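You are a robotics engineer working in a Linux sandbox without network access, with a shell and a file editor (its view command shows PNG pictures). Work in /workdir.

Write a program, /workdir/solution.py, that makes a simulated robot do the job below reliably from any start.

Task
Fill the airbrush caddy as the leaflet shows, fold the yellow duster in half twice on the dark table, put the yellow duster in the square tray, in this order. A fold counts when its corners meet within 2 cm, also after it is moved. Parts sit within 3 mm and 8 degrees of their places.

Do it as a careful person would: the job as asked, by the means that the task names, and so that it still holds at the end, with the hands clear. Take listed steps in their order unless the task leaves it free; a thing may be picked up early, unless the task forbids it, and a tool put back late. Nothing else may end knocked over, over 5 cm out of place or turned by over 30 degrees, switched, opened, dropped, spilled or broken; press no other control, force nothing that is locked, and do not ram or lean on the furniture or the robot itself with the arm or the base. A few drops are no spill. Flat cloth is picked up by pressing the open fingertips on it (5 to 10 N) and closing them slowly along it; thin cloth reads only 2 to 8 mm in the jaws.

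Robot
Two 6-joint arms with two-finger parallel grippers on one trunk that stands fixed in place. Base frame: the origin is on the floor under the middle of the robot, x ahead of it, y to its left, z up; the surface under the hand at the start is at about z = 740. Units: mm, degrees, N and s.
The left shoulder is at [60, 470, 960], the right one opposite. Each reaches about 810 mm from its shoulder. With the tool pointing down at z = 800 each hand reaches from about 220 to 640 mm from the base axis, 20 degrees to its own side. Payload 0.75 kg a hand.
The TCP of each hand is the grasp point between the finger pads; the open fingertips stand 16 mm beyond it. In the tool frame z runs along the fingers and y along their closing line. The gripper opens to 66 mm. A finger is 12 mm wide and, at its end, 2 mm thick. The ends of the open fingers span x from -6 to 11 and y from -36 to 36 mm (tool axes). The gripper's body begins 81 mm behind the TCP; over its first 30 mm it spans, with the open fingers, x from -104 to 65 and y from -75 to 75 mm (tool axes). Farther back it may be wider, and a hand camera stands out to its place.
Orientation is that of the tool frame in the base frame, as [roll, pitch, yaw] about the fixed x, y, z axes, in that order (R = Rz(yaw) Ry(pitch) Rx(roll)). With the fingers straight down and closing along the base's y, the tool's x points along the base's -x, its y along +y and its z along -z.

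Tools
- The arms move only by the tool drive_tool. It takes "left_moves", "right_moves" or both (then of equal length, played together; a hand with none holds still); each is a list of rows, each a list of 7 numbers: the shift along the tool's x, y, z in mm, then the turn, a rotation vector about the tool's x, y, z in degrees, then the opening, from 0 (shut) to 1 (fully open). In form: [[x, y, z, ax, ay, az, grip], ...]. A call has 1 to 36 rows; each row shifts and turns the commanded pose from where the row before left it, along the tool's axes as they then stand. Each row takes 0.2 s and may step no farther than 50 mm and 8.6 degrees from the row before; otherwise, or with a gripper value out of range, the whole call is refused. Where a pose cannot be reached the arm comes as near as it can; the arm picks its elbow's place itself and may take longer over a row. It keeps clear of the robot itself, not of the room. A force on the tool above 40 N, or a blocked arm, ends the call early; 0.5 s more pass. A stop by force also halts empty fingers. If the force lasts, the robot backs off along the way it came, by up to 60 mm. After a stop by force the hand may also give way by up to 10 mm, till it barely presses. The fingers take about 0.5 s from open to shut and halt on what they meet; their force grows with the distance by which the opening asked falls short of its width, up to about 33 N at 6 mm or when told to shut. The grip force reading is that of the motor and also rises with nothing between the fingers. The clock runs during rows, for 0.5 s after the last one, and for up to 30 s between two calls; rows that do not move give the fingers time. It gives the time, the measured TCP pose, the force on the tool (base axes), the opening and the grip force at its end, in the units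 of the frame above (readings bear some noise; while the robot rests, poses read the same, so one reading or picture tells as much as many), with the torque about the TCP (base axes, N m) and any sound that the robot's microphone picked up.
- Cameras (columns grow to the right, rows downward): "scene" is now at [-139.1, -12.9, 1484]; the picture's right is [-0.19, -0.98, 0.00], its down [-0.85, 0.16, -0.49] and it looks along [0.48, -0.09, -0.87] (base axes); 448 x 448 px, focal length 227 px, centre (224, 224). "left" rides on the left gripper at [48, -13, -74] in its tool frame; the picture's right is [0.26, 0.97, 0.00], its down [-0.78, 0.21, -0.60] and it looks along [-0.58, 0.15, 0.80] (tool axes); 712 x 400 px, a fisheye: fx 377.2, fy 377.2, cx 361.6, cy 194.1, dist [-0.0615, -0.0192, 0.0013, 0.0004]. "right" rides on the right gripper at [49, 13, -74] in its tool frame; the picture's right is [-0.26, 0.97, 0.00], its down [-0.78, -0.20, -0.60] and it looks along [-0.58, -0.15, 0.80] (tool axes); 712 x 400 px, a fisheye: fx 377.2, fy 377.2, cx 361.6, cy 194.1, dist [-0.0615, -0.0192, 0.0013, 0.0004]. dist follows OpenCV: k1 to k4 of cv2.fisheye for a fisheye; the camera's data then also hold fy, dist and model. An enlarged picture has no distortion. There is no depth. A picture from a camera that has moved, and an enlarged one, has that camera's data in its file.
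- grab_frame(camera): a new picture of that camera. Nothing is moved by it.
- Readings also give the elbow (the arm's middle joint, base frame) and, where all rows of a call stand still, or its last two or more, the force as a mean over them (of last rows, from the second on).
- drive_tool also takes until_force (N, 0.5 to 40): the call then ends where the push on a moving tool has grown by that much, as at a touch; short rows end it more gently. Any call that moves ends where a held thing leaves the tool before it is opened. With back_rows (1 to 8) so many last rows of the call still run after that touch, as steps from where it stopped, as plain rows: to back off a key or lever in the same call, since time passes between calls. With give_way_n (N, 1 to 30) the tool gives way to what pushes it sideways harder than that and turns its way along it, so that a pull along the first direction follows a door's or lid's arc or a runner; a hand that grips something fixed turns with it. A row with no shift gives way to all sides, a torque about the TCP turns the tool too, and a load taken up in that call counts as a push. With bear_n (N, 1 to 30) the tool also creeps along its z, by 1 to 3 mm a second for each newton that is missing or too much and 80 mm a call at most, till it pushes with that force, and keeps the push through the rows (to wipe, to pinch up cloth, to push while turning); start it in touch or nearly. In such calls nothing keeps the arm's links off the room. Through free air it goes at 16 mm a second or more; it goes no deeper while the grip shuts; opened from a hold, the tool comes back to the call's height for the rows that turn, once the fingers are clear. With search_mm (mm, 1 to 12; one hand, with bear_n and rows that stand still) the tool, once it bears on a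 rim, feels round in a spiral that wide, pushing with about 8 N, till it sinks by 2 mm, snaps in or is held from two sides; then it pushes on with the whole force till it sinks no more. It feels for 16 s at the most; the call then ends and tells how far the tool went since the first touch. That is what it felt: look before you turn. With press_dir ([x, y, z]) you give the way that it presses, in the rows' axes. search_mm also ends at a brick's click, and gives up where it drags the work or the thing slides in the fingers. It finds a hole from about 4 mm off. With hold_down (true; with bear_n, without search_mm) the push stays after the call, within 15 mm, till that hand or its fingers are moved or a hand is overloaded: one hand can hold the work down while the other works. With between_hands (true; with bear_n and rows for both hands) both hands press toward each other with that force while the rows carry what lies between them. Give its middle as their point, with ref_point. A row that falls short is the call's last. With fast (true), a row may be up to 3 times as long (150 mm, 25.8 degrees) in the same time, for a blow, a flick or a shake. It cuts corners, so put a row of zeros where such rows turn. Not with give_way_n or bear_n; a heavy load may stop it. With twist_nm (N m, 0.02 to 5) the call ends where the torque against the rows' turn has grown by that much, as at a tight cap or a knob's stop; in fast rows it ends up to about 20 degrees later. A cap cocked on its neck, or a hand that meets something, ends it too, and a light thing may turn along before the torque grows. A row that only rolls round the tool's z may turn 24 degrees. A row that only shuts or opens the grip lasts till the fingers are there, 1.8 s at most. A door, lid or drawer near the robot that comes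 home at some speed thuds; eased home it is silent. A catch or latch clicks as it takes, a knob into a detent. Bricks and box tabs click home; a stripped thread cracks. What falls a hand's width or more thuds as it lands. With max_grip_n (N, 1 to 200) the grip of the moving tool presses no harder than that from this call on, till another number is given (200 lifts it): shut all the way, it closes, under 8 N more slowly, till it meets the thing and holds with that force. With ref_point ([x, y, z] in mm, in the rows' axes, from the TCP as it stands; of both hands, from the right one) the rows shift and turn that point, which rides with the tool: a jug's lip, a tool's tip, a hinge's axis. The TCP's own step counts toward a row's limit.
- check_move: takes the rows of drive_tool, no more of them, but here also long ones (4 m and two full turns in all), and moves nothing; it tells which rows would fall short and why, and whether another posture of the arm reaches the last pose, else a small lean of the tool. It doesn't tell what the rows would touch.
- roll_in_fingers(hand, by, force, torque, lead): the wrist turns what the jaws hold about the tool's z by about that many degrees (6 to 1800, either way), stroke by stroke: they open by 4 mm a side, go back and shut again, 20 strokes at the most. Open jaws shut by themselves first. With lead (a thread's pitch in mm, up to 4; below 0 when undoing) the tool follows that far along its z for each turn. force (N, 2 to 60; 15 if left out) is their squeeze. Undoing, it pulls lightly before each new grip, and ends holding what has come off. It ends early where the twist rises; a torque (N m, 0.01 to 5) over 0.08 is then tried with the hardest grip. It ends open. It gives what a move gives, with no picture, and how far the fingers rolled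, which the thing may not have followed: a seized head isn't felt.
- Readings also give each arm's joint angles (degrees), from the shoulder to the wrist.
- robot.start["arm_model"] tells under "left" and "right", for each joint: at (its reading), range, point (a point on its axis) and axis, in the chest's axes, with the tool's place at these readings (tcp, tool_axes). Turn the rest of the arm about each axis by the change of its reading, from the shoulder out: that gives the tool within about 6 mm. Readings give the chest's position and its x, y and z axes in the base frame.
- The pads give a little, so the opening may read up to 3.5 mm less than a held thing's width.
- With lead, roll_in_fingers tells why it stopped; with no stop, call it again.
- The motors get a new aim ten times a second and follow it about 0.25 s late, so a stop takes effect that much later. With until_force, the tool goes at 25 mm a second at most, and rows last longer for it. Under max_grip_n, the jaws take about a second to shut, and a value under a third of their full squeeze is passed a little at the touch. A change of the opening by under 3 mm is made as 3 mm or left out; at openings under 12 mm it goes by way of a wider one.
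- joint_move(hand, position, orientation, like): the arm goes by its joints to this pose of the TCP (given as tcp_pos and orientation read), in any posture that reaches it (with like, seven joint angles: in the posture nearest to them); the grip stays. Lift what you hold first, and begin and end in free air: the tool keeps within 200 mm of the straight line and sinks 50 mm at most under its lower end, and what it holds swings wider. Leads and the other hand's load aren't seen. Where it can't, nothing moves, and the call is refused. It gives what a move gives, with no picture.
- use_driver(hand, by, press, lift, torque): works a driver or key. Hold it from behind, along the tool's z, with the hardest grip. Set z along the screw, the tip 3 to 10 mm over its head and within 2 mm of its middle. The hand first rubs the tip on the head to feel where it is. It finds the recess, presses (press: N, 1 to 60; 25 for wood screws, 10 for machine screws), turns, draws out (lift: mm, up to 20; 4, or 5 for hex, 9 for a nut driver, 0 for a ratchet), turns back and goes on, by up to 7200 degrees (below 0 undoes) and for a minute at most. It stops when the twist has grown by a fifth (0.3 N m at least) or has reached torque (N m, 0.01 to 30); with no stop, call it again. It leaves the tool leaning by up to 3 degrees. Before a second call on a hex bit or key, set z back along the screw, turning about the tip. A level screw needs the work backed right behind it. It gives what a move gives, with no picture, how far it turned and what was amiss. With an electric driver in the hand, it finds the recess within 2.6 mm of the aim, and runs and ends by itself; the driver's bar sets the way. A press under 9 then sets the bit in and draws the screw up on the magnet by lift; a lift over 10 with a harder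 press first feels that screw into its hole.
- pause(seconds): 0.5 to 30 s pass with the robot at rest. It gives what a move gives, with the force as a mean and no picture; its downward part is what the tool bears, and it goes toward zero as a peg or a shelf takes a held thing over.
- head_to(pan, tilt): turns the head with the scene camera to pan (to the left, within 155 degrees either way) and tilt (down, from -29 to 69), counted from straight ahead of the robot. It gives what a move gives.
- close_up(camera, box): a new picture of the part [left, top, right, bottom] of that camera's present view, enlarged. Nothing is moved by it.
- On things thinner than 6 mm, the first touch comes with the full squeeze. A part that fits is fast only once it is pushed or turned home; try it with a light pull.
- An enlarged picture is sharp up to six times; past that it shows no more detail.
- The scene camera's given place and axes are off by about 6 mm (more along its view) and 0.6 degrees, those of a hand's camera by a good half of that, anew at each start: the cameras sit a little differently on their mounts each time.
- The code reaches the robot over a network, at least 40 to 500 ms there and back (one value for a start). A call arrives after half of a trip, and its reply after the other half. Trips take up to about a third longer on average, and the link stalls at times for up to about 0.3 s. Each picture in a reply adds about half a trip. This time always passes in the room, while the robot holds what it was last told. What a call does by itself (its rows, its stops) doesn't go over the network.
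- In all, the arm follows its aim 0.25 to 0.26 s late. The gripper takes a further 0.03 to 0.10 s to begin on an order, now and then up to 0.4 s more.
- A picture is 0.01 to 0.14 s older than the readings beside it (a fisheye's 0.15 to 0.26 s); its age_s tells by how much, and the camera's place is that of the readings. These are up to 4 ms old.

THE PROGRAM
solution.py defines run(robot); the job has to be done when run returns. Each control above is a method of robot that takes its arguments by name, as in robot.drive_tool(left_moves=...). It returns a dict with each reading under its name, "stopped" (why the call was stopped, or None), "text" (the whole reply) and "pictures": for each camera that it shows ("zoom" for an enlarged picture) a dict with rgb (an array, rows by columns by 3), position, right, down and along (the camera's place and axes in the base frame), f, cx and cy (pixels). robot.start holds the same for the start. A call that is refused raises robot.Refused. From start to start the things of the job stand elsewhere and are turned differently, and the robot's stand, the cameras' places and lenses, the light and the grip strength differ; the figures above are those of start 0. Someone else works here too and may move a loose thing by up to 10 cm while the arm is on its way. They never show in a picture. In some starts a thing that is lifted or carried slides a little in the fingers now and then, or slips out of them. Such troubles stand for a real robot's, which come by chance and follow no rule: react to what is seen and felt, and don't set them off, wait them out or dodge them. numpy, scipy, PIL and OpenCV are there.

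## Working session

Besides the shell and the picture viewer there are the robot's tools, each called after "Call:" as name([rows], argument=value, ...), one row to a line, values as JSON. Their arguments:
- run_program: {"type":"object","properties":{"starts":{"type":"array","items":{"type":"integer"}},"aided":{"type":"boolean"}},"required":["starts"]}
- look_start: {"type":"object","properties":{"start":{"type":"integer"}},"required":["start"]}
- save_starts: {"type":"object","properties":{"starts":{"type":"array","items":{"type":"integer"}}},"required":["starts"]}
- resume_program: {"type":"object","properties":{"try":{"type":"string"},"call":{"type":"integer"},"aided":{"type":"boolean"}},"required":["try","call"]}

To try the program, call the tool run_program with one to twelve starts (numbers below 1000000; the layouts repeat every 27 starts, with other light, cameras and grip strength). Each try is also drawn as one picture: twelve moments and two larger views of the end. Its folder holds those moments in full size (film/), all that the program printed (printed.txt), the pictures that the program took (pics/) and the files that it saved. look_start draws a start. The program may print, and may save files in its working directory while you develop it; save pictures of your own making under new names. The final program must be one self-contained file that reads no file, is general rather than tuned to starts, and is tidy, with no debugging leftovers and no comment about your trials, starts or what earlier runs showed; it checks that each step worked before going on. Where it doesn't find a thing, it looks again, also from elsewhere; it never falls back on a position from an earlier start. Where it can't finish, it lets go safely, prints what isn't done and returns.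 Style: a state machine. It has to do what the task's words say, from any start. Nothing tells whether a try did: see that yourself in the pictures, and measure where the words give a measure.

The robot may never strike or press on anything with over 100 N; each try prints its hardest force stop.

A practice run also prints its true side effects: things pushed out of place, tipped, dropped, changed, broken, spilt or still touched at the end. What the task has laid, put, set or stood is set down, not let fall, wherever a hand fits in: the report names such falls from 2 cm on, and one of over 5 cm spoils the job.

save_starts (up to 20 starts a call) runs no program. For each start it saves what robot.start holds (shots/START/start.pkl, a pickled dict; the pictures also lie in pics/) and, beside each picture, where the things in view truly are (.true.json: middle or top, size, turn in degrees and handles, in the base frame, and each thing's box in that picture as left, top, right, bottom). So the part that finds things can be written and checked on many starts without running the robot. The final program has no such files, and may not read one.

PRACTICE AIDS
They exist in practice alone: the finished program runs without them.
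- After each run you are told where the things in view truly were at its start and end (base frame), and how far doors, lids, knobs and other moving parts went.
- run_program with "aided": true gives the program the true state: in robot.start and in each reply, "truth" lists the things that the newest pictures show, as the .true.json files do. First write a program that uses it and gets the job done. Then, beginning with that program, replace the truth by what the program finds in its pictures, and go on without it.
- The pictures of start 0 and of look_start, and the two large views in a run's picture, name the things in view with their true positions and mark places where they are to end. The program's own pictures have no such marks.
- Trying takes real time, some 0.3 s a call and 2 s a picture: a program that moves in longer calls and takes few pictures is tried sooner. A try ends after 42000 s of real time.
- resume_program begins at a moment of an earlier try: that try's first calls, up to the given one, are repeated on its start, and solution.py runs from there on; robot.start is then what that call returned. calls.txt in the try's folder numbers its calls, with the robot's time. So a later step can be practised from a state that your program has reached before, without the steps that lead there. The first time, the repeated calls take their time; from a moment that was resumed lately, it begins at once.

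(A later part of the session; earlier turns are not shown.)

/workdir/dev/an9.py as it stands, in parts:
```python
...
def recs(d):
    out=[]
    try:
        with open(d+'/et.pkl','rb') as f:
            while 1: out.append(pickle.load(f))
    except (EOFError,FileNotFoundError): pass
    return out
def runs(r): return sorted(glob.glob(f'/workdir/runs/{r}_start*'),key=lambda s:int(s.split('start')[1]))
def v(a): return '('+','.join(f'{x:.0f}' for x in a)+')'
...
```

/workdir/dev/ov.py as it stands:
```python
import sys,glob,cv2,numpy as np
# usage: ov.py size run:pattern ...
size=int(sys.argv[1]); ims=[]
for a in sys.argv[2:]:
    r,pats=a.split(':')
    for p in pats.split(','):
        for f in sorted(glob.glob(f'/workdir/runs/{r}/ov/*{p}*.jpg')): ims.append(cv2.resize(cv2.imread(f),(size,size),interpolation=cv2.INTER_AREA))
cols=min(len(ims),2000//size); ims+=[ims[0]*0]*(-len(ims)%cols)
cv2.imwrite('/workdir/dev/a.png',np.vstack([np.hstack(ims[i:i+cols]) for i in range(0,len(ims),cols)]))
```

```bash
cd /workdir/dev; cat > an22.py <<'EOF'
from an9 import *
import re
for pat in sys.argv[1].split(','):
  for d in runs(pat):
    R={r['tag']:r for r in recs(d)[::-1]}; L=[l for l in open(d+'/notes.txt') if '] corner' in l][:4]
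    S=np.array([[float(x) for x in re.findall(r'\[([^\[\]]*)\]',l)[1].split()] for l in L])
    a,b=R['1 half down']['c'],R['1 laid']['c']; h=R['half']['c']
    print(d[-4:],'%2d'%(int(d[-4:])%27),'head-true',v((S[0]-a[1])[:2]),v((S[1]-a[0])[:2]),'z',a[[1,0],2].round(),'moved',v((b[1]-a[1])[:2]),v((b[0]-a[0])[:2]),'hand-true',v((S[2]-b[1])[:2]),v((S[3]-b[0])[:2]),'c1',v(b[1][:2]),'c0',v(b[0][:2]),'n',v((h[2]-h[1])[:2]),'f',v((h[3]-h[0])[:2]))
EOF
python an22.py 039,040; sed -n '/^class Head/,/^def yellow/p' ../src/35_scene.py
```

```text
5529 21 head-true (1,1) (-2,0) z [741. 741.] moved (2,6) (1,-12) hand-true (-1,5) (-2,10) c1 (299,-148) c0 (559,-161) n (10,6) f (-3,13)
5561 26 head-true (1,1) (-1,2) z [741. 741.] moved (1,9) (2,-11) hand-true (0,-8) (1,4) c1 (377,-151) c0 (638,-161) n (4,1) f (-7,5)
5562  0 head-true (1,-0) (-2,1) z [741. 741.] moved (1,3) (1,-8) hand-true (-0,3) (-1,5) c1 (294,-154) c0 (554,-163) n (11,5) f (-2,14)
5596  7 head-true (1,1) (-1,2) z [741. 741.] moved (1,2) (0,-2) hand-true (-0,7) (-0,3) c1 (314,-152) c0 (574,-156) n (6,4) f (-6,7)
5635 19 head-true (0,1) (-1,2) z [741. 741.] moved (1,8) (1,-9) hand-true (-1,-7) (-1,-1) c1 (373,-149) c0 (633,-155) n (9,-2) f (-4,4)
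5655 12 head-true (1,1) (-1,0) z [741. 741.] moved (0,-1) (0,1) hand-true (1,6) (-1,2) c1 (289,-149) c0 (549,-150) n (12,2) f (2,11)
5695 25 head-true (0,1) (-1,2) z [741. 741.] moved (1,3) (1,-6) hand-true (-1,8) (-2,7) c1 (323,-148) c0 (583,-157) n (7,3) f (-2,14)
5702  5 head-true (-0,2) (-2,0) z [741. 741.] moved (1,8) (1,-11) hand-true (-1,2) (-2,4) c1 (368,-145) c0 (628,-153) n (7,8) f (-8,11)
5742 18 head-true (2,0) (-1,2) z [741. 741.] moved (2,6) (1,-10) hand-true (0,2) (1,5) c1 (297,-94) c0 (557,-106) n (9,7) f (-2,16)
5772 21 head-true (0,1) (-2,0) z [741. 741.] moved (2,4) (1,-10) hand-true (-2,0) (-3,3) c1 (297,-146) c0 (556,-161) n (13,0) f (1,15)
5804 26 head-true (0,1) (-2,1) z [741. 741.] moved (1,3) (1,-7) hand-true (-1,-2) (-0,5) c1 (370,-152) c0 (630,-156) n (9,0) f (-1,10)
5823 18 head-true (1,0) (-1,1) z [741. 741.] moved (1,6) (2,-10) hand-true (0,3) (-1,4) c1 (298,-82) c0 (559,-91) n (6,8) f (-4,11)
5853 21 head-true (1,1) (-1,1) z [741. 741.] moved (1,4) (1,-7) hand-true (0,8) (0,6) c1 (295,-152) c0 (555,-158) n (5,3) f (-8,8)
5885 26 head-true (1,1) (-2,2) z [741. 741.] moved (1,9) (2,-11) hand-true (0,-8) (-0,4) c1 (379,-152) c0 (640,-157) n (6,-2) f (-6,2)
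5904 18 head-true (2,-0) (0,2) z [741. 741.] moved (1,1) (2,-5) hand-true (1,3) (-1,7) c1 (293,-91) c0 (554,-103) n (10,8) f (-2,13)
5917  4 head-true (0,1) (-1,-0) z [741. 741.] moved (2,6) (2,-10) hand-true (-2,7) (-4,5) c1 (300,-156) c0 (560,-166) n (8,5) f (-1,15)
5949  9 head-true (-0,1) (-1,1) z [741. 741.] moved (0,2) (1,-5) hand-true (-0,6) (-4,5) c1 (320,-152) c0 (581,-158) n (5,9) f (-9,8)
5978 11 head-true (-0,3) (-3,1) z [741. 741.] moved (4,10) (3,-15) hand-true (-4,2) (-3,4) c1 (372,-140) c0 (632,-160) n (8,5) f (-4,13)
6010 16 head-true (1,0) (-1,2) z [741. 741.] moved (1,5) (1,-8) hand-true (-0,0) (-3,5) c1 (311,-148) c0 (571,-167) n (9,2) f (0,12)
6040 19 head-true (1,1) (-2,0) z [741. 741.] moved (3,13) (4,-15) hand-true (-2,-12) (-6,15) c1 (383,-140) c0 (643,-149) n (2,-2) f (-11,-7)
6068 20 head-true (1,-0) (-1,1) z [741. 741.] moved (1,3) (2,-6) hand-true (0,8) (0,4) c1 (297,-154) c0 (558,-154) n (4,7) f (-7,8)
6099 24 head-true (1,1) (-2,2) z [741. 741.] moved (2,4) (1,-9) hand-true (-1,5) (-0,4) c1 (296,-151) c0 (556,-160) n (8,6) f (-3,16)
6105  3 head-true (1,0) (-1,2) z [741. 741.] moved (2,4) (2,-8) hand-true (-1,-3) (-4,-1) c1 (307,-143) c0 (567,-162) n (7,5) f (-7,9)
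6135  6 head-true (1,2) (-2,1) z [741. 741.] moved (1,2) (0,-5) hand-true (-0,7) (-1,5) c1 (293,-155) c0 (553,-159) n (4,7) f (-7,8)
class Head:
    """The scene camera, with the correction that makes the table level in its pictures."""
    DOUBT = spread(7, 0.7)

    def __init__(self, link):
        self.link, self.correction, self.tones = link, np.eye(4), np.float32([5.25, -0.04, 0])
        self.f = link.robot.start['pictures']['scene']['f']
        self.eye = np.array(link.robot.start['pictures']['scene']['position'])

    def survey(self, target, columns=3, rows=2, f=1200):
        """Turn to a point and join enlarged pictures into one view."""
        way = target - self.eye
        self.link.call('head_to', pan=float(bearing(way)), tilt=float(np.clip(90 - angle(way, -Z), 0, 68)))
        tile = int(round(448 * self.f / f))
        left, top = 224 - columns * tile // 2, 224 - rows * tile // 2
        boxes = [[left + i * tile, top + j * tile, left + (i + 1) * tile, top + (j + 1) * tile]
                 for j in range(rows) for i in range(columns)]
        view = self.stitch([self.link.call('close_up', camera='scene', box=box)['pictures']['zoom'] for box in boxes], columns)
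        self.T = view.T
        return view

    def glance(self, points):
        """One enlarged picture that holds the points, without turning the head."""
        uv = View(np.zeros((1, 1, 3), np.uint8), self.f, (224, 224), self.T).project(points)
        half = max(np.ptp(uv, axis=0).max() / 2 + 2, 38)
        centre = np.clip((uv.min(0) + uv.max(0)) / 2, half, 448 - half)
        box = np.r_[centre - half, centre + half].astype(int).tolist()
        view = self.stitch([self.link.call('close_up', camera='scene', box=box)['pictures']['zoom']], 1)
        balance(view, self.tones)
        return view

    def stitch(self, tiles, columns):
        """Join tiles, each brought to the exposure of its neighbours."""
        def gain(a, b):
            return np.median((a.mean(0) + 2) / (b.mean(0) + 2))
        images = [tile['rgb'].astype(np.float32) for tile in tiles]
        for k, image in enumerate(images):
            gains = [gain(images[k - columns][-2:], image[:2])] if k >= columns else []
            if k % columns:
                gains.append(gain(images[k - 1][:, -2:].swapaxes(0, 1), image[:, :2].swapaxes(0, 1)))
            image *= np.mean(gains or 1)
        rgb = np.vstack([np.hstack(images[k:k + columns]) for k in range(0, len(images), columns)])
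        first = tiles[0]
        return View(rgb.clip(0, 255).astype(np.uint8), first['f'], (first['cx'], first['cy']),
                    camera_pose(first) @ self.correction)

    def confirms(self, view, world):
        """Whether the caddy is still where it was."""
        caddy = world.caddy
        found = search(caddy, view, spread([2, 2, 0.3], [0.05, 0.05, 1]), world.others())
        return found.found > 0.5 and norm(twist_between(caddy.T, found.T) * (1, 1, 0, 0, 0, 2)) < 2

    def level(self, view, caddy):
        """Fit the caddy and its board, and correct the camera so that they lie flat. Gives the caddy's pose."""
        both = Compound([(CADDY, np.eye(4)), (BOARD, BOARD_FROM_CADDY)], (-91, 0, 0), 230)
        for shape, reaches in ((CADDY, (7, 5, 3.5, 2.5)), (both, (5, 3.5, 2.5, 2, 1.5)), (both, (2, 1.5))):
            H = lever(caddy[:3, 3] - view.eye)
            doubt = H @ self.DOUBT @ H.T + spread([60, 60, 0.1], [0.01, 0.01, 10])
            found = fit(Thing('caddy', shape, caddy), [view], doubt, reaches=reaches)
            if found.found < 0.4:
                raise Trouble('the caddy is not seen')
            error = self.DOUBT @ H.T @ np.linalg.solve(doubt, twist_between(caddy, found.T))
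            level = twisted(view.T, -error)
            seen = level @ inverse(view.T) @ found.T
            caddy = pose(turn(Z * bearing(seen[:3, 0])), (*seen[:2, 3], BOARD_Z))
            self.correction, view.T = self.correction @ inverse(view.T) @ level, level
        return caddy


def find_caddy(view):
    """The rough pose of the caddy, by the pattern of its holes and rings seen from above."""
    low, step, half = np.array([200, -600]), 2.0, 66
    flat = tones(view.from_above(low, (900, 800), BOARD_Z + Caddy.TOP, step)[0]) * View.EDGE_WEIGHTS
    cells = np.dstack(np.meshgrid(*[np.arange(-half, half + 1) * step] * 2, [0], indexing='ij'))
    best = (-1, None)
    for heading in range(-45, 46, 3):
        local = cells @ turn(Z * heading)
        on_top = CADDY.rack.distance(local + Z) < 0
        pattern = np.zeros(local.shape, np.float32)
        for _, ring, place, radius in KIT.values():
            out = norm(local[..., :2] - place) - radius
            pattern[out < Caddy.RING_WIDTH] = np.subtract(TONES[ring][0], TONES['wood'][0]) * View.EDGE_WEIGHTS
            pattern[out < 0] = (-0.6, 0, 0)
        pattern[on_top] -= pattern[on_top].mean(0)
        mask = on_top.astype(np.float32)
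        mean, square = (cv2.filter2D(image, -1, mask / mask.sum()) for image in (flat, flat * flat))
        match = sum(cv2.filter2D(flat[..., k], -1, pattern[..., k] * mask) for k in range(3))
        match /= np.sqrt(((square - mean * mean).sum(-1) + 0.01) * mask.sum() * (pattern[on_top] ** 2).sum())
        cell = np.unravel_index(match.argmax(), match.shape)
        if match[cell] > best[0]:
            best = (match[cell], pose(turn(Z * heading), (*(low + np.array(cell) * step), BOARD_Z)))
    note('caddy match', best[0])  # dev
    if best[0] < 0.4:
        raise Trouble('the caddy is not seen')
    return best[1]


def board_tones(view, world):
    """The board's tones in a view: the reference for that camera's colours."""
    grid = np.stack(np.meshgrid(np.linspace(-160, 10, 18), np.linspace(-140, 140, 28), 0), -1).reshape(-1, 3)
    points = carry(world.board.T, grid)
    points = points[view.visible(points, world.others())]
    if len(points) < 40:
        return None
    return np.median(sample(view.sharp, view.project(points)), 0) / View.EDGE_WEIGHTS


def balance(view, reference):
    """Set a view's reference tones; its exposure is the one that best explains the backdrops."""
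    pixels = view.sharp[::12, ::12].reshape(-1, 3) / View.EDGE_WEIGHTS - reference
    exposures = np.arange(-0.6, 0.61, 0.05, dtype=np.float32)[:, None] * np.float32(X)
    fitness = [np.log(Colours(pixels - exposure).backdrop).mean() - exposure[0] ** 2 for exposure in exposures]
    view.balance = reference + exposures[np.argmax(fitness)]


def attitudes(shape):
    """Rotations in which a part may be found, each with a cost for being unusual."""
    if shape is AIRBRUSH:
        return [(turn(Z * heading) @ turn(X * roll), 0.02) for heading in range(0, 360, 6) for roll in (0, 180)]
    return [(np.eye(3), 0)] + [(turn(Z * heading) @ turn(Y * tilt), cost)
                               for tilt, step, cost in ((24, 45, 0.08), (90, 15, 0.08)) for heading in range(0, 360, step)]


def lowered(world, thing, eye):
    """A thing moved along the line of sight to where it rests on something."""
    way = (thing.middle - eye) / (eye[2] - thing.middle[2])
    points = carry(thing.T, thing.shape.surface(4)[0])
    drops = points[:, 2].min() - TABLE_Z - np.arange(0, 40, 0.5)
    gaps = np.min([floor.distance(points + drops[:, None, None] * way).min(1) for floor in world.floors], 0)
    first = np.argmax(gaps > -1.5)
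    return thing.at(shifted(thing.T, way * drops[first + np.argmax(np.minimum(gaps[first:first + 4], -0.1))]))


def wobble(world, thing):
    """How many mm a thing is from standing steadily on what lies under it."""
    points = carry(thing.T, thing.shape.surface(3)[0])
    gaps = np.min([floor.distance(points) for floor in world.floors], 0)
    weight = carry(thing.T, thing.shape.middle + Y * 16 * (thing.shape is AIRBRUSH))
    for gap in range(1, 12):
        feet = points[gaps < gap, :2].astype(np.float32)
        if len(feet) > 2 and cv2.pointPolygonTest(cv2.convexHull(feet), tuple(weight[:2]), False) >= 0:
            break
    return gap


def merit_of(view, thing, others=()):
    """How well a thing at a pose explains a view: about 1 where it is right."""
    inside, around = view.colour_match(thing, others)
    thing.why = (view.edge_match(thing, others), inside, around)  # dev
    return view.edge_match(thing, others) + 0.7 * (min(inside, 0.75) - around)


def oddness(world, thing):
    """What it takes from a match's merit that the thing is not at rest, is on the caddy or is out of the work area."""
    return (0.025 * max(wobble(world, thing) - 2, 0) + 0.15 * (world.caddy.distance(thing.middle - 25 * Z) < 0)
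            + (not world.reachable(thing.middle)))


def end_for_end(thing):
    """A round part turned over, with its wide body where it was."""
    body = thing.shape.z[thing.shape.r > thing.shape.radius - 0.1]
    return thing.at(thing.T @ pose(turn(X * 180), Z * (body.min() + body.max())))


def apart(a, b):
    """By what angle two poses of a part differ, other than about its own axis if it is round."""
    return norm(twist_between(a.T, b.T)[3:]) if a.shape is AIRBRUSH else angle(a.T[:3, 2], b.T[:3, 2])


def right_way_up(view, thing, others=()):
    """How much better than end for end a round part fits a view, by the edges in which the two differ."""
    traces = [view.trace(each.T, *view.outline(each, others, 0.5)) for each in (thing, end_for_end(thing))]
    scale, strengths = view.scale(thing.middle), []
    if min(len(uv) for uv, _ in traces) < 10:
        return 0.0
    for (uv, normals), (rival, _) in zip(traces, traces[::-1]):
        own = cKDTree(rival).query(uv)[0] > 1.7 * scale
        if own.sum() < 4:
            strengths.append(0.35)
            continue
        across = sample(view.sharp, uv[own] + np.arange(-5, 6)[:, None, None] * normals[own] * scale / 4)
        steps = uniform_filter1d(across[4:] - across[:-4], 1 + own.sum() // 4, axis=1)
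        slope = norm(steps).max(0)
        strengths.append(np.mean(slope ** 2 / (slope ** 2 + 0.05 ** 2)))
    return strengths[0] - strengths[1]


FAINT_COLOURS = ('black', 'brass', 'steel')


class Finder:
    """Finds loose parts anywhere in a view by their colours and outlines."""

    def __init__(self, view, world):
        self.view, self.world = view, world
        self.shrink = max(1.6 * view.scale(view.on_plane(view.size / 2, BOARD_Z)), 1)
        small = cv2.resize(view.rgb, None, fx=1 / self.shrink, fy=1 / self.shrink, interpolation=cv2.INTER_AREA)
        self.colours = Colours(tones(small) - view.balance)
        uv = (np.dstack(np.indices(small.shape[:2])[::-1]) + 0.5) * self.shrink
        ground = view.on_plane(uv, BOARD_Z + 20)
        self.open = ((world.reachable(ground) | world.reachable(view.on_plane(uv, TABLE_Z)))
                     * np.where(world.caddy.distance(ground - 10 * Z) < 0, 0.4, 1))
        self.sure, self.found = [], []

    def spots(self, material, count):
        """Places in the picture with a patch of a colour."""
        likeness = self.colours[material]
        score = (cv2.GaussianBlur(likeness, (0, 0), 3) - cv2.GaussianBlur(likeness, (0, 0), 12)) * self.open
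        spots = (np.array([cell[::-1] for cell in peaks(score, 8, 40) if score[cell] > 0.04]).reshape(-1, 2) + 0.5) * self.shrink
        return spots[self.view.visible(self.view.on_plane(spots, TABLE_Z - 5), self.sure)][:count] if len(spots) else []

    def matches(self, name, uv, key):
        """The best fits of a part whose key colour is near a pixel, each with its merit."""
        view, shape, reach = self.view, shape_of(name), 17
        centre = view.on_plane(uv, BOARD_Z + 10)
        scale = view.scale(centre)
        patch = Patch(view, uv, (1.6 * shape.reach + reach + 5) * scale, scale)
        points, materials = shape.surface(3)
        anchor, rough = points[materials == key].mean(0), []
        for rotation, cost in attitudes(shape):
            lying_cup = key == 'steel' and rotation[2, 2] < 0.5
            thing = Thing(name, shape, pose(rotation, centre - rotation @ (shape.middle if lying_cup else anchor)))
            score = (cv2.GaussianBlur(patch.edge_score(*view.trace(thing.T, *view.outline(thing)), reach * scale), (0, 0), 1)
                     + 0.4 * patch.colour_score(*view.coloured(thing), reach * scale))
            cell = peaks(score, 1, 1)[0]
            shift = view.on_plane(uv + patch.shifts(score)[cell], centre[2]) - centre
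            rough.append((score[cell] - cost, thing.at(shifted(thing.T, shift)), cost))
        rough.sort(key=lambda match: -match[0])
        fits = [self.refined(thing, cost) for merit, thing, cost in rough[:4] if merit > max(0.3, rough[0][0] - 0.15)]
        if shape is not AIRBRUSH:
            fits += [self.refined(end_for_end(thing), 0.08) for _, thing in fits[:2] if thing.T[2, 2] < 0.5]
        if shape is AIRBRUSH and fits:
            best = max(fits, key=lambda match: match[0])[1]
            rolled = [best.at(best.T @ pose(turn(X * roll))) for roll in range(0, 360, 15)]
            rolled = [thing for thing in rolled if -0.5 < thing.T[2, 1] < 0.75]
            rolled.sort(key=lambda thing: 0.02 * wobble(self.world, lowered(self.world, thing, view.eye)) - merit_of(view, thing))
            fits += [self.refined(thing, 0.02) for thing in rolled[:6]]
        return fits

    def refined(self, thing, cost):
        view = self.view
        doubt = spread([4, 4, 1], 7 if cost else 1.5)
        found = fit(lowered(self.world, thing, view.eye), [view], doubt, reaches=(7, 5, 3.5, 2.5, 2, 1.5))
        thing = lowered(self.world, thing.at(found.T), view.eye)
        sight = np.r_[unit(thing.middle - view.eye), 0, 0, 0] * (4 if cost else 1)
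        thing.plain = not cost
        thing.doubt = (np.linalg.inv(np.linalg.inv(doubt) + found.information / 20) + spread([2, 2, 1], 0.7)
                       + np.outer(sight, sight))
        return merit_of(view, thing, self.sure) - cost - oddness(self.world, thing), thing

    def find(self, names):
        """Give each part the best match that no other part has taken."""
        taken, matches = [part for part in self.world.parts.values() if part.name not in names], []
        self.sure = list(taken)
        for name in sorted(names, key=lambda name: (key_colour(name) in FAINT_COLOURS, -shape_of(name).reach)):
            key = key_colour(name)
            own = [match for uv in self.spots(key, 10 if key in FAINT_COLOURS else 4) for match in self.matches(name, uv, key)]
            self.sure += [thing for merit, thing in sorted(own, key=lambda match: -match[0])[:1] if merit > 1.05 and key != 'steel']
            matches += own
        found, self.found = {}, matches
        self.all = matches  # dev
        for merit, thing in sorted(matches, key=lambda match: -match[0]):
            core = carry(thing.T, thing.shape.surface(5)[0] * 0.7 + thing.shape.middle * 0.3)
            disproved = any(name == thing.name and norm(spot - thing.middle) < 25 for name, spot in self.world.disproved)
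            if merit > (0.85 if disproved else 0.6) and thing.name not in found and all(other.distance(core).min() > 0 for other in taken):
                found[thing.name], thing.merit, thing.plain = thing, merit, thing.plain and merit > 0.85
                taken.append(thing)
        return found


class Flat:
    """A thin thing with a closed outline in its xy plane."""

    def __init__(self, outline):
        self.outline, self.middle, self.reach = outline, outline.mean(0), 0

    def edges(self, eye, step):
        return self.outline, unit(np.roll(self.outline, -2, 0) - np.roll(self.outline, 2, 0))


def yellow_outline(view, low, high, height):
```

```bash
cd /workdir/dev; python ov.py 450 040_start6010:2_edge,2_under; cat ../runs/0{26,27,28,29,30,31,32,33,34,35,36,37,38,39,40}_start*/notes.txt | grep TROUBLE | cut -d']' -f2- | sed -E 's/[0-9.]+/N/g; s/(airbrush|(red|yellow|blue|green) paint bottle|cleaner bottle|(large|small) colour cup|moisture trap|brass hose coupler|nozzle pot|needle oil bottle)/PART/' | cut -c1-110 | sort | uniq -c | sort -rn | head -30; python - <<'EOF'
import glob,re,numpy as np
n=0
for d in sorted(glob.glob('/workdir/runs/0[234]*_start*')):
    try: L=[l for l in open(d+'/notes.txt') if '] cloth ' in l and 'tray [' in l]
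    except: continue
    T=np.array([[float(x) for x in l.split('tray [')[1].split(']')[0].split()] for l in L])
    n+=len(T)>1
    if len(T)>1 and np.ptp(T,axis=0).max()>8: print(d[-13:],T.round().tolist())
print(n)
EOF
ls ../runs/040_start6010 | head -20; cat build.py
```

```text
    101  TROUBLE fold_again only one layer is in the fingers
     14  TROUBLE fill the fingers do not get round the PART
     11  TROUBLE stow a pose is out of reach
      7  TROUBLE fold_again a pose is out of reach
      6  TROUBLE fold_again the duster is not in the fingers
      5  TROUBLE tN the hands do not reach the duster
      5  TROUBLE fold_once the duster's corner is not seen
      3  TROUBLE stow the hands do not reach the duster
      3  TROUBLE sN the hands do not reach the duster
      3  TROUBLE fill the move was stopped: stopped in row N (left hand): the held thing left the tool; the commanded 
      3  TROUBLE fill the PART is not where it was expected
      2  TROUBLE fold_again the move was stopped: stopped in row N (right hand): the force on the tool passed its limi
      2  TROUBLE fold_again the hands do not reach the duster
      1  TROUBLE tN a pose is out of reach
      1  TROUBLE sN the move was stopped: stopped in row N (right hand): the force on the tool passed its limit at N N
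      1  TROUBLE fold_again the move was stopped: stopped in row N (left hand): the held thing left the tool; the comm
      1  TROUBLE fill the PART is not where it was seen
      1  TROUBLE fill no way to take the PART
      1  TROUBLE fill a pose is out of reach
039_start5529 [[430.0, -404.0, 751.0], [421.0, -394.0, 751.0], [421.0, -394.0, 751.0], [421.0, -394.0, 751.0]]
126
calls.pkl
calls.txt
et.pkl
film
film.png
flat_131.pkl
half_192.pkl
jobs
notes.txt
ov
pics
printed.txt
quarter_246.pkl
solution.py
stowed_274.pkl
import glob,sys,re
src=''.join(open(f).read() for f in sorted(glob.glob('/workdir/src/*.py')))
if len(sys.argv)>1:
    src+=open('/workdir/dev/hooks.py').read()+''.join(open(f'/workdir/dev/drv/{a}.py').read() for a in sys.argv[1:])
else:
    src=''.join(l for l in src.splitlines(True) if not l.rstrip().endswith('# dev'))
compile(src,'solution.py','exec'); open('/workdir/solution.py','w').write(src); print(len(src.splitlines()),'lines')
```

View /workdir/dev/a.png

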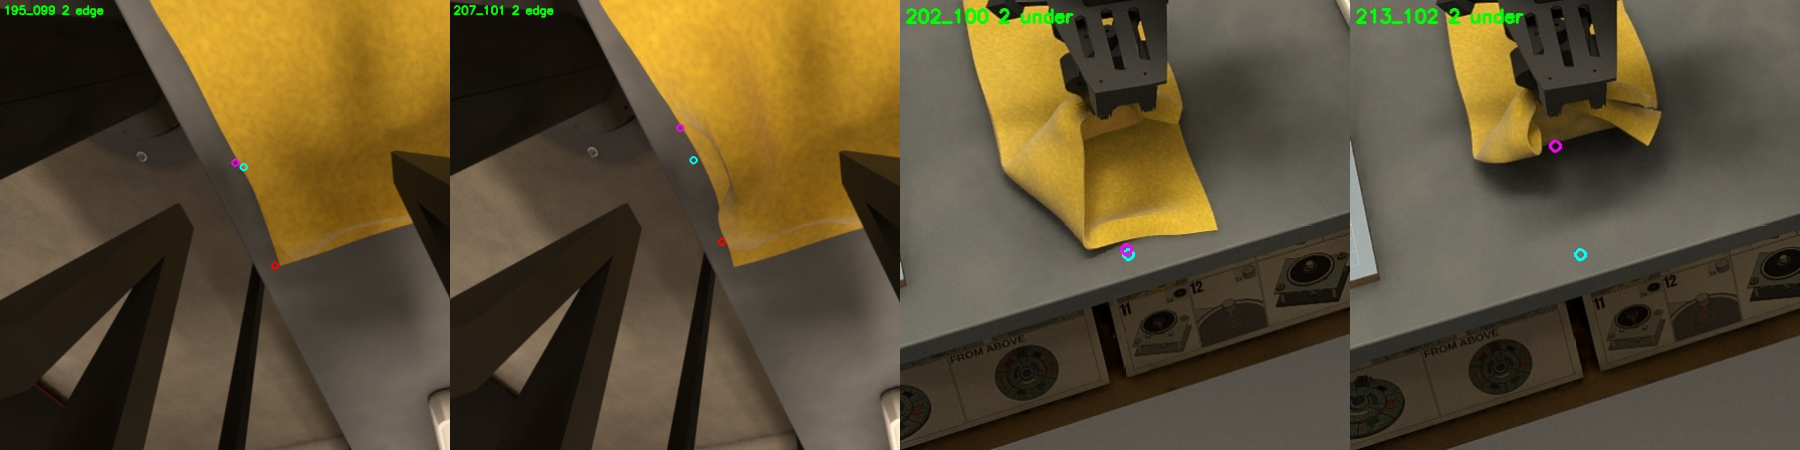

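```bash
cd /workdir/dev; python - <<'EOF'
import glob,re,numpy as np,collections
C=collections.defaultdict(list)
for d in sorted(glob.glob('/workdir/runs/03[6-9]_start*')+glob.glob('/workdir/runs/040_start*')):
    st=''
    for l in open(d+'/notes.txt'):
        if 'STATE' in l: st=l.split()[-1]
        if '] edge ' in l: C[st,l.split()[3]].append([float(x) for x in l.split('[')[2].split(']')[0].split()])
for k,v in C.items():
    v=np.array(v); print(k,len(v),'no lateral',(abs(v[:,1])<0.15).sum(),v.mean(0).round(1),v.std(0).round(1),abs(v).max(0))
EOF
grep -n 'close_up' ../runs/040_start6010/calls.txt | sed -n '/^20[6-8]/p'; ls ../runs/040_start6010/pics | grep -E '^20[5-9]'; sed -n '/^def tones/,/^class View/p' ../src/30_vision.py; grep -n -A14 'def from_above' ../src/30_vision.py;  grep -n -A12 'def __init__(self, rgb' ../src/30_vision.py
```

```text
('fold_once', 'left') 60 no lateral 51 [ 1.9 -0.   0. ] [1.1 0.7 0. ] [4.83 2.64 0.  ]
('fold_once', 'right') 60 no lateral 2 [-0.8  0.8  0. ] [0.8 1.4 0. ] [2.3  4.06 0.  ]
('fold_again', 'right') 61 no lateral 2 [-3.1  2.5  0. ] [2.8 2.5 0. ] [ 8.34 13.89  0.  ]
('stow', 'right') 44 no lateral 7 [-7.6  0.3  0. ] [2.  0.5 0. ] [11.64  1.43  0.  ]
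207:207 541.0 s close_up
209_zoom.json
209_zoom.png
def tones(rgb):
    """Lightness and two colour differences, all on a log scale."""
    r, g, b = cv2.split(np.log(rgb.astype(np.float32) + 20))
    return cv2.merge([(r + g + b) / 3, r - g, g - b])


# Tones of the materials against those of the board: their means and their spreads.
TONES = {
    'board': ((-0.03, 0, 0), (0.13, 0.025, 0.03)),
    'table': ((-0.4, 0.07, 0.06), (0.12, 0.022, 0.025)),
    'duster': ((-0.12, 0.24, 0.9), (0.08, 0.03, 0.06)),
    'wood': ((-0.22, 0.3, 0.43), (0.13, 0.03, 0.045)),
    'red': ((-0.7, 0.88, 0.22), (0.3, 0.17, 0.17)),
    'orange': ((-0.6, 0.6, 0.78), (0.25, 0.08, 0.3)),
    'yellow': ((-0.42, 0.25, 1.12), (0.24, 0.06, 0.3)),
    'brass': ((-0.72, 0.25, 0.72), (0.26, 0.08, 0.2)),
    'green': ((-0.7, -0.42, 0.52), (0.28, 0.14, 0.17)),
    'blue': ((-0.6, -0.18, -0.37), (0.28, 0.13, 0.13)),
    'purple': ((-0.55, 0.39, -0.42), (0.26, 0.08, 0.16)),
    'teal': ((-0.22, -0.03, 0.12), (0.2, 0.07, 0.12)),
    'white': ((0.05, 0.1, 0.12), (0.24, 0.04, 0.07)),
    'steel': ((-0.12, 0.12, 0.14), (0.18, 0.035, 0.05)),
    'black': ((-1.0, 0.12, 0.16), (0.22, 0.08, 0.17)),
    'bore': ((-1.5, 0.45, 0.6), (0.35, 0.15, 0.3)),
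}
BACKDROPS = ('board', 'table', 'duster', 'wood')


def density(image, material):
    mean, deviation = np.float32(TONES[material])
    return (1 + (((image - mean) / deviation) ** 2).sum(-1) / 10) ** -6.5 / deviation.prod()


class Colours(dict):
    """For each material, how likely each pixel of a picture shows it."""

    def __init__(self, image):
        super().__init__()
        self.image, self.backdrop = image, sum(density(image, name) for name in BACKDROPS) + 8

    @property
    def yellowness(self):
        """1 on yellow cloth in any light, 0 on wood and on grey."""
        return np.clip((self.image[..., 2] - 0.35) / 0.4, 0, 1) * (abs(self.image[..., 1] - 0.14) < 0.25)

    def __missing__(self, material):
        if material in ('chrome', 'mirror'):
            self[material] = 30 / (self.backdrop + 22)
        elif material.endswith(' label'):
            self[material] = np.maximum(self[material.split()[0]], self['white'])
        else:
            own = density(self.image, material)
            self[material] = own / (self.backdrop + own * (material not in BACKDROPS))
        return self[material]


def sample(image, uv):
    grid = (uv.reshape(-1, uv.shape[-2] if uv.ndim > 1 else 1, 2) - 0.5).astype(np.float32)
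    values = cv2.remap(image, grid, None, cv2.INTER_LINEAR, borderMode=cv2.BORDER_REPLICATE)
    return values.reshape(uv.shape[:-1] + image.shape[2:])


class View:
106:    def from_above(self, low, high, height, step):
107-        """The picture laid flat: rows run along x, columns along y."""
108-        x, y = np.meshgrid(np.arange(low[0], high[0], step), np.arange(low[1], high[1], step), indexing='ij')
109-        uv = self.project(np.dstack([x, y, np.full(x.shape, height)]))
110-        return sample(self.rgb, uv), self.covers(uv)
111-
112-    def visible(self, points, things):
113-        """Which points are in the picture and not behind one of the things."""
114-        clear = self.covers(self.project(points))
115-        ray, far = unit(self.eye - points), norm(self.eye - points)
116-        for thing in list(things) + ([self.hand] if self.hand else []):
117-            slack = 0.5 if thing is self.hand else -0.12
118-            nearest = ((thing.middle - points) * ray).sum(1)
119-            miss = norm(points + ray * nearest[:, None] - thing.middle)
120-            half = np.sqrt(np.maximum(thing.shape.reach ** 2 - miss ** 2, 0))
77:    def __init__(self, rgb, f, centre, T, hand=None):
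78-        self.rgb, self.f, self.centre, self.T, self.hand = rgb, f, np.array(centre, float), T, hand
79-        self.size = np.array(rgb.shape[1::-1])
80-        self.sharp = tones(cv2.GaussianBlur(rgb.astype(np.float32), (0, 0), 0.8)) * self.EDGE_WEIGHTS
81-        self.balance = np.zeros(3, np.float32)
82-
83-    @property
84-    def eye(self):
85-        return self.T[:3, 3]
86-
87-    def project(self, points):
88-        local = carry(inverse(self.T), points)
89-        return local[..., :2] / np.maximum(local[..., 2:], 1) * self.f + self.centre
```

```bash
cd /workdir/dev; python - <<'EOF'
import cv2,numpy as np
im=cv2.imread('/workdir/runs/040_start6010/pics/209_zoom.png'); print(im.shape)
r,g,b=cv2.split(np.log(im[...,::-1].astype(np.float32)+20)); y=cv2.GaussianBlur(g-b,(0,0),1.5)
o=np.hstack([im,cv2.cvtColor(np.uint8(np.clip((y+0.0)/1.1,0,1)*255),cv2.COLOR_GRAY2BGR),cv2.cvtColor(np.uint8((y>0.55)*255),cv2.COLOR_GRAY2BGR)])
cv2.imwrite('a.png',o)
EOF
```

```text
(712, 712, 3)
```

View /workdir/dev/a.png

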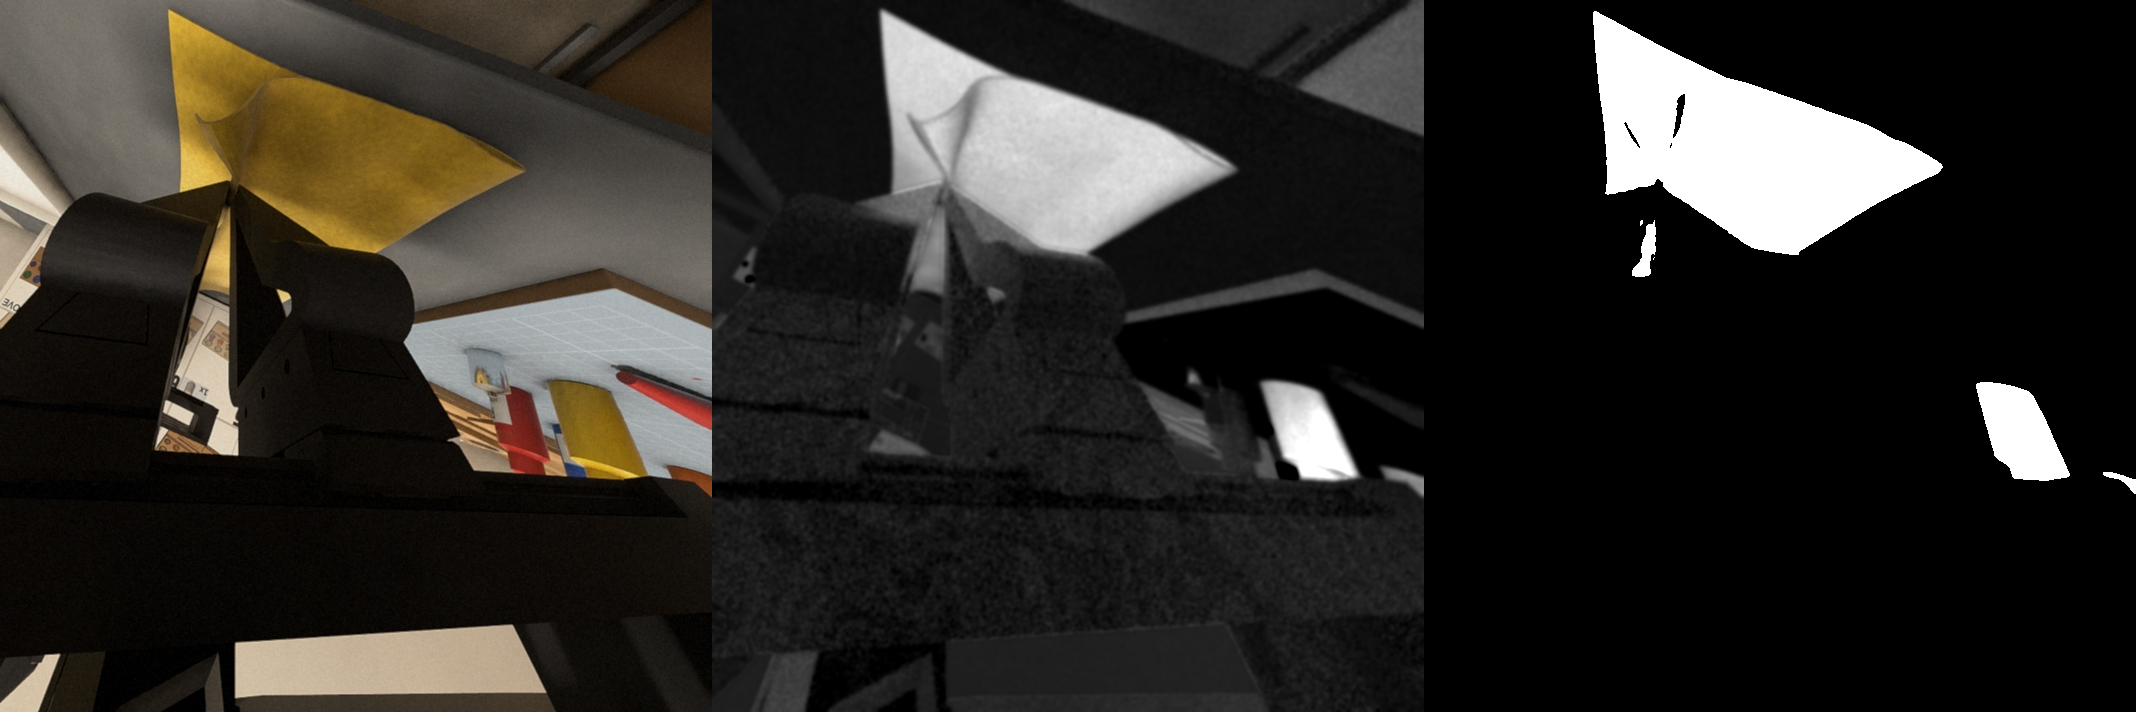

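```bash
cd /workdir/dev; python - <<'EOF'
import cv2,numpy as np,glob
d='/workdir/runs/040_start6010'
ref=cv2.resize(cv2.imread(glob.glob(d+'/ov/207_101*')[0]),(48,48),interpolation=cv2.INTER_AREA).astype(float)
p=min(sorted(glob.glob(d+'/pics/*_zoom.png'))[-70:],key=lambda p:np.abs(cv2.resize(cv2.imread(p,cv2.IMREAD_REDUCED_COLOR_8),(48,48),interpolation=cv2.INTER_AREA)-ref)[6:].mean())
im=cv2.imread(p)[250:550,330:630]; im=cv2.resize(im,None,fx=1.5,fy=1.5)
r,g,b=cv2.split(np.log(im[...,::-1].astype(np.float32)+20)); y=cv2.GaussianBlur(g-b,(0,0),2.5)
o=np.hstack([im,cv2.cvtColor(np.uint8(np.clip((y+0.0)/1.1,0,1)*255),cv2.COLOR_GRAY2BGR),cv2.cvtColor(np.uint8((y>0.55)*255),cv2.COLOR_GRAY2BGR)])
cv2.imwrite('a.png',o)
EOF
```

```text
(no output)
```

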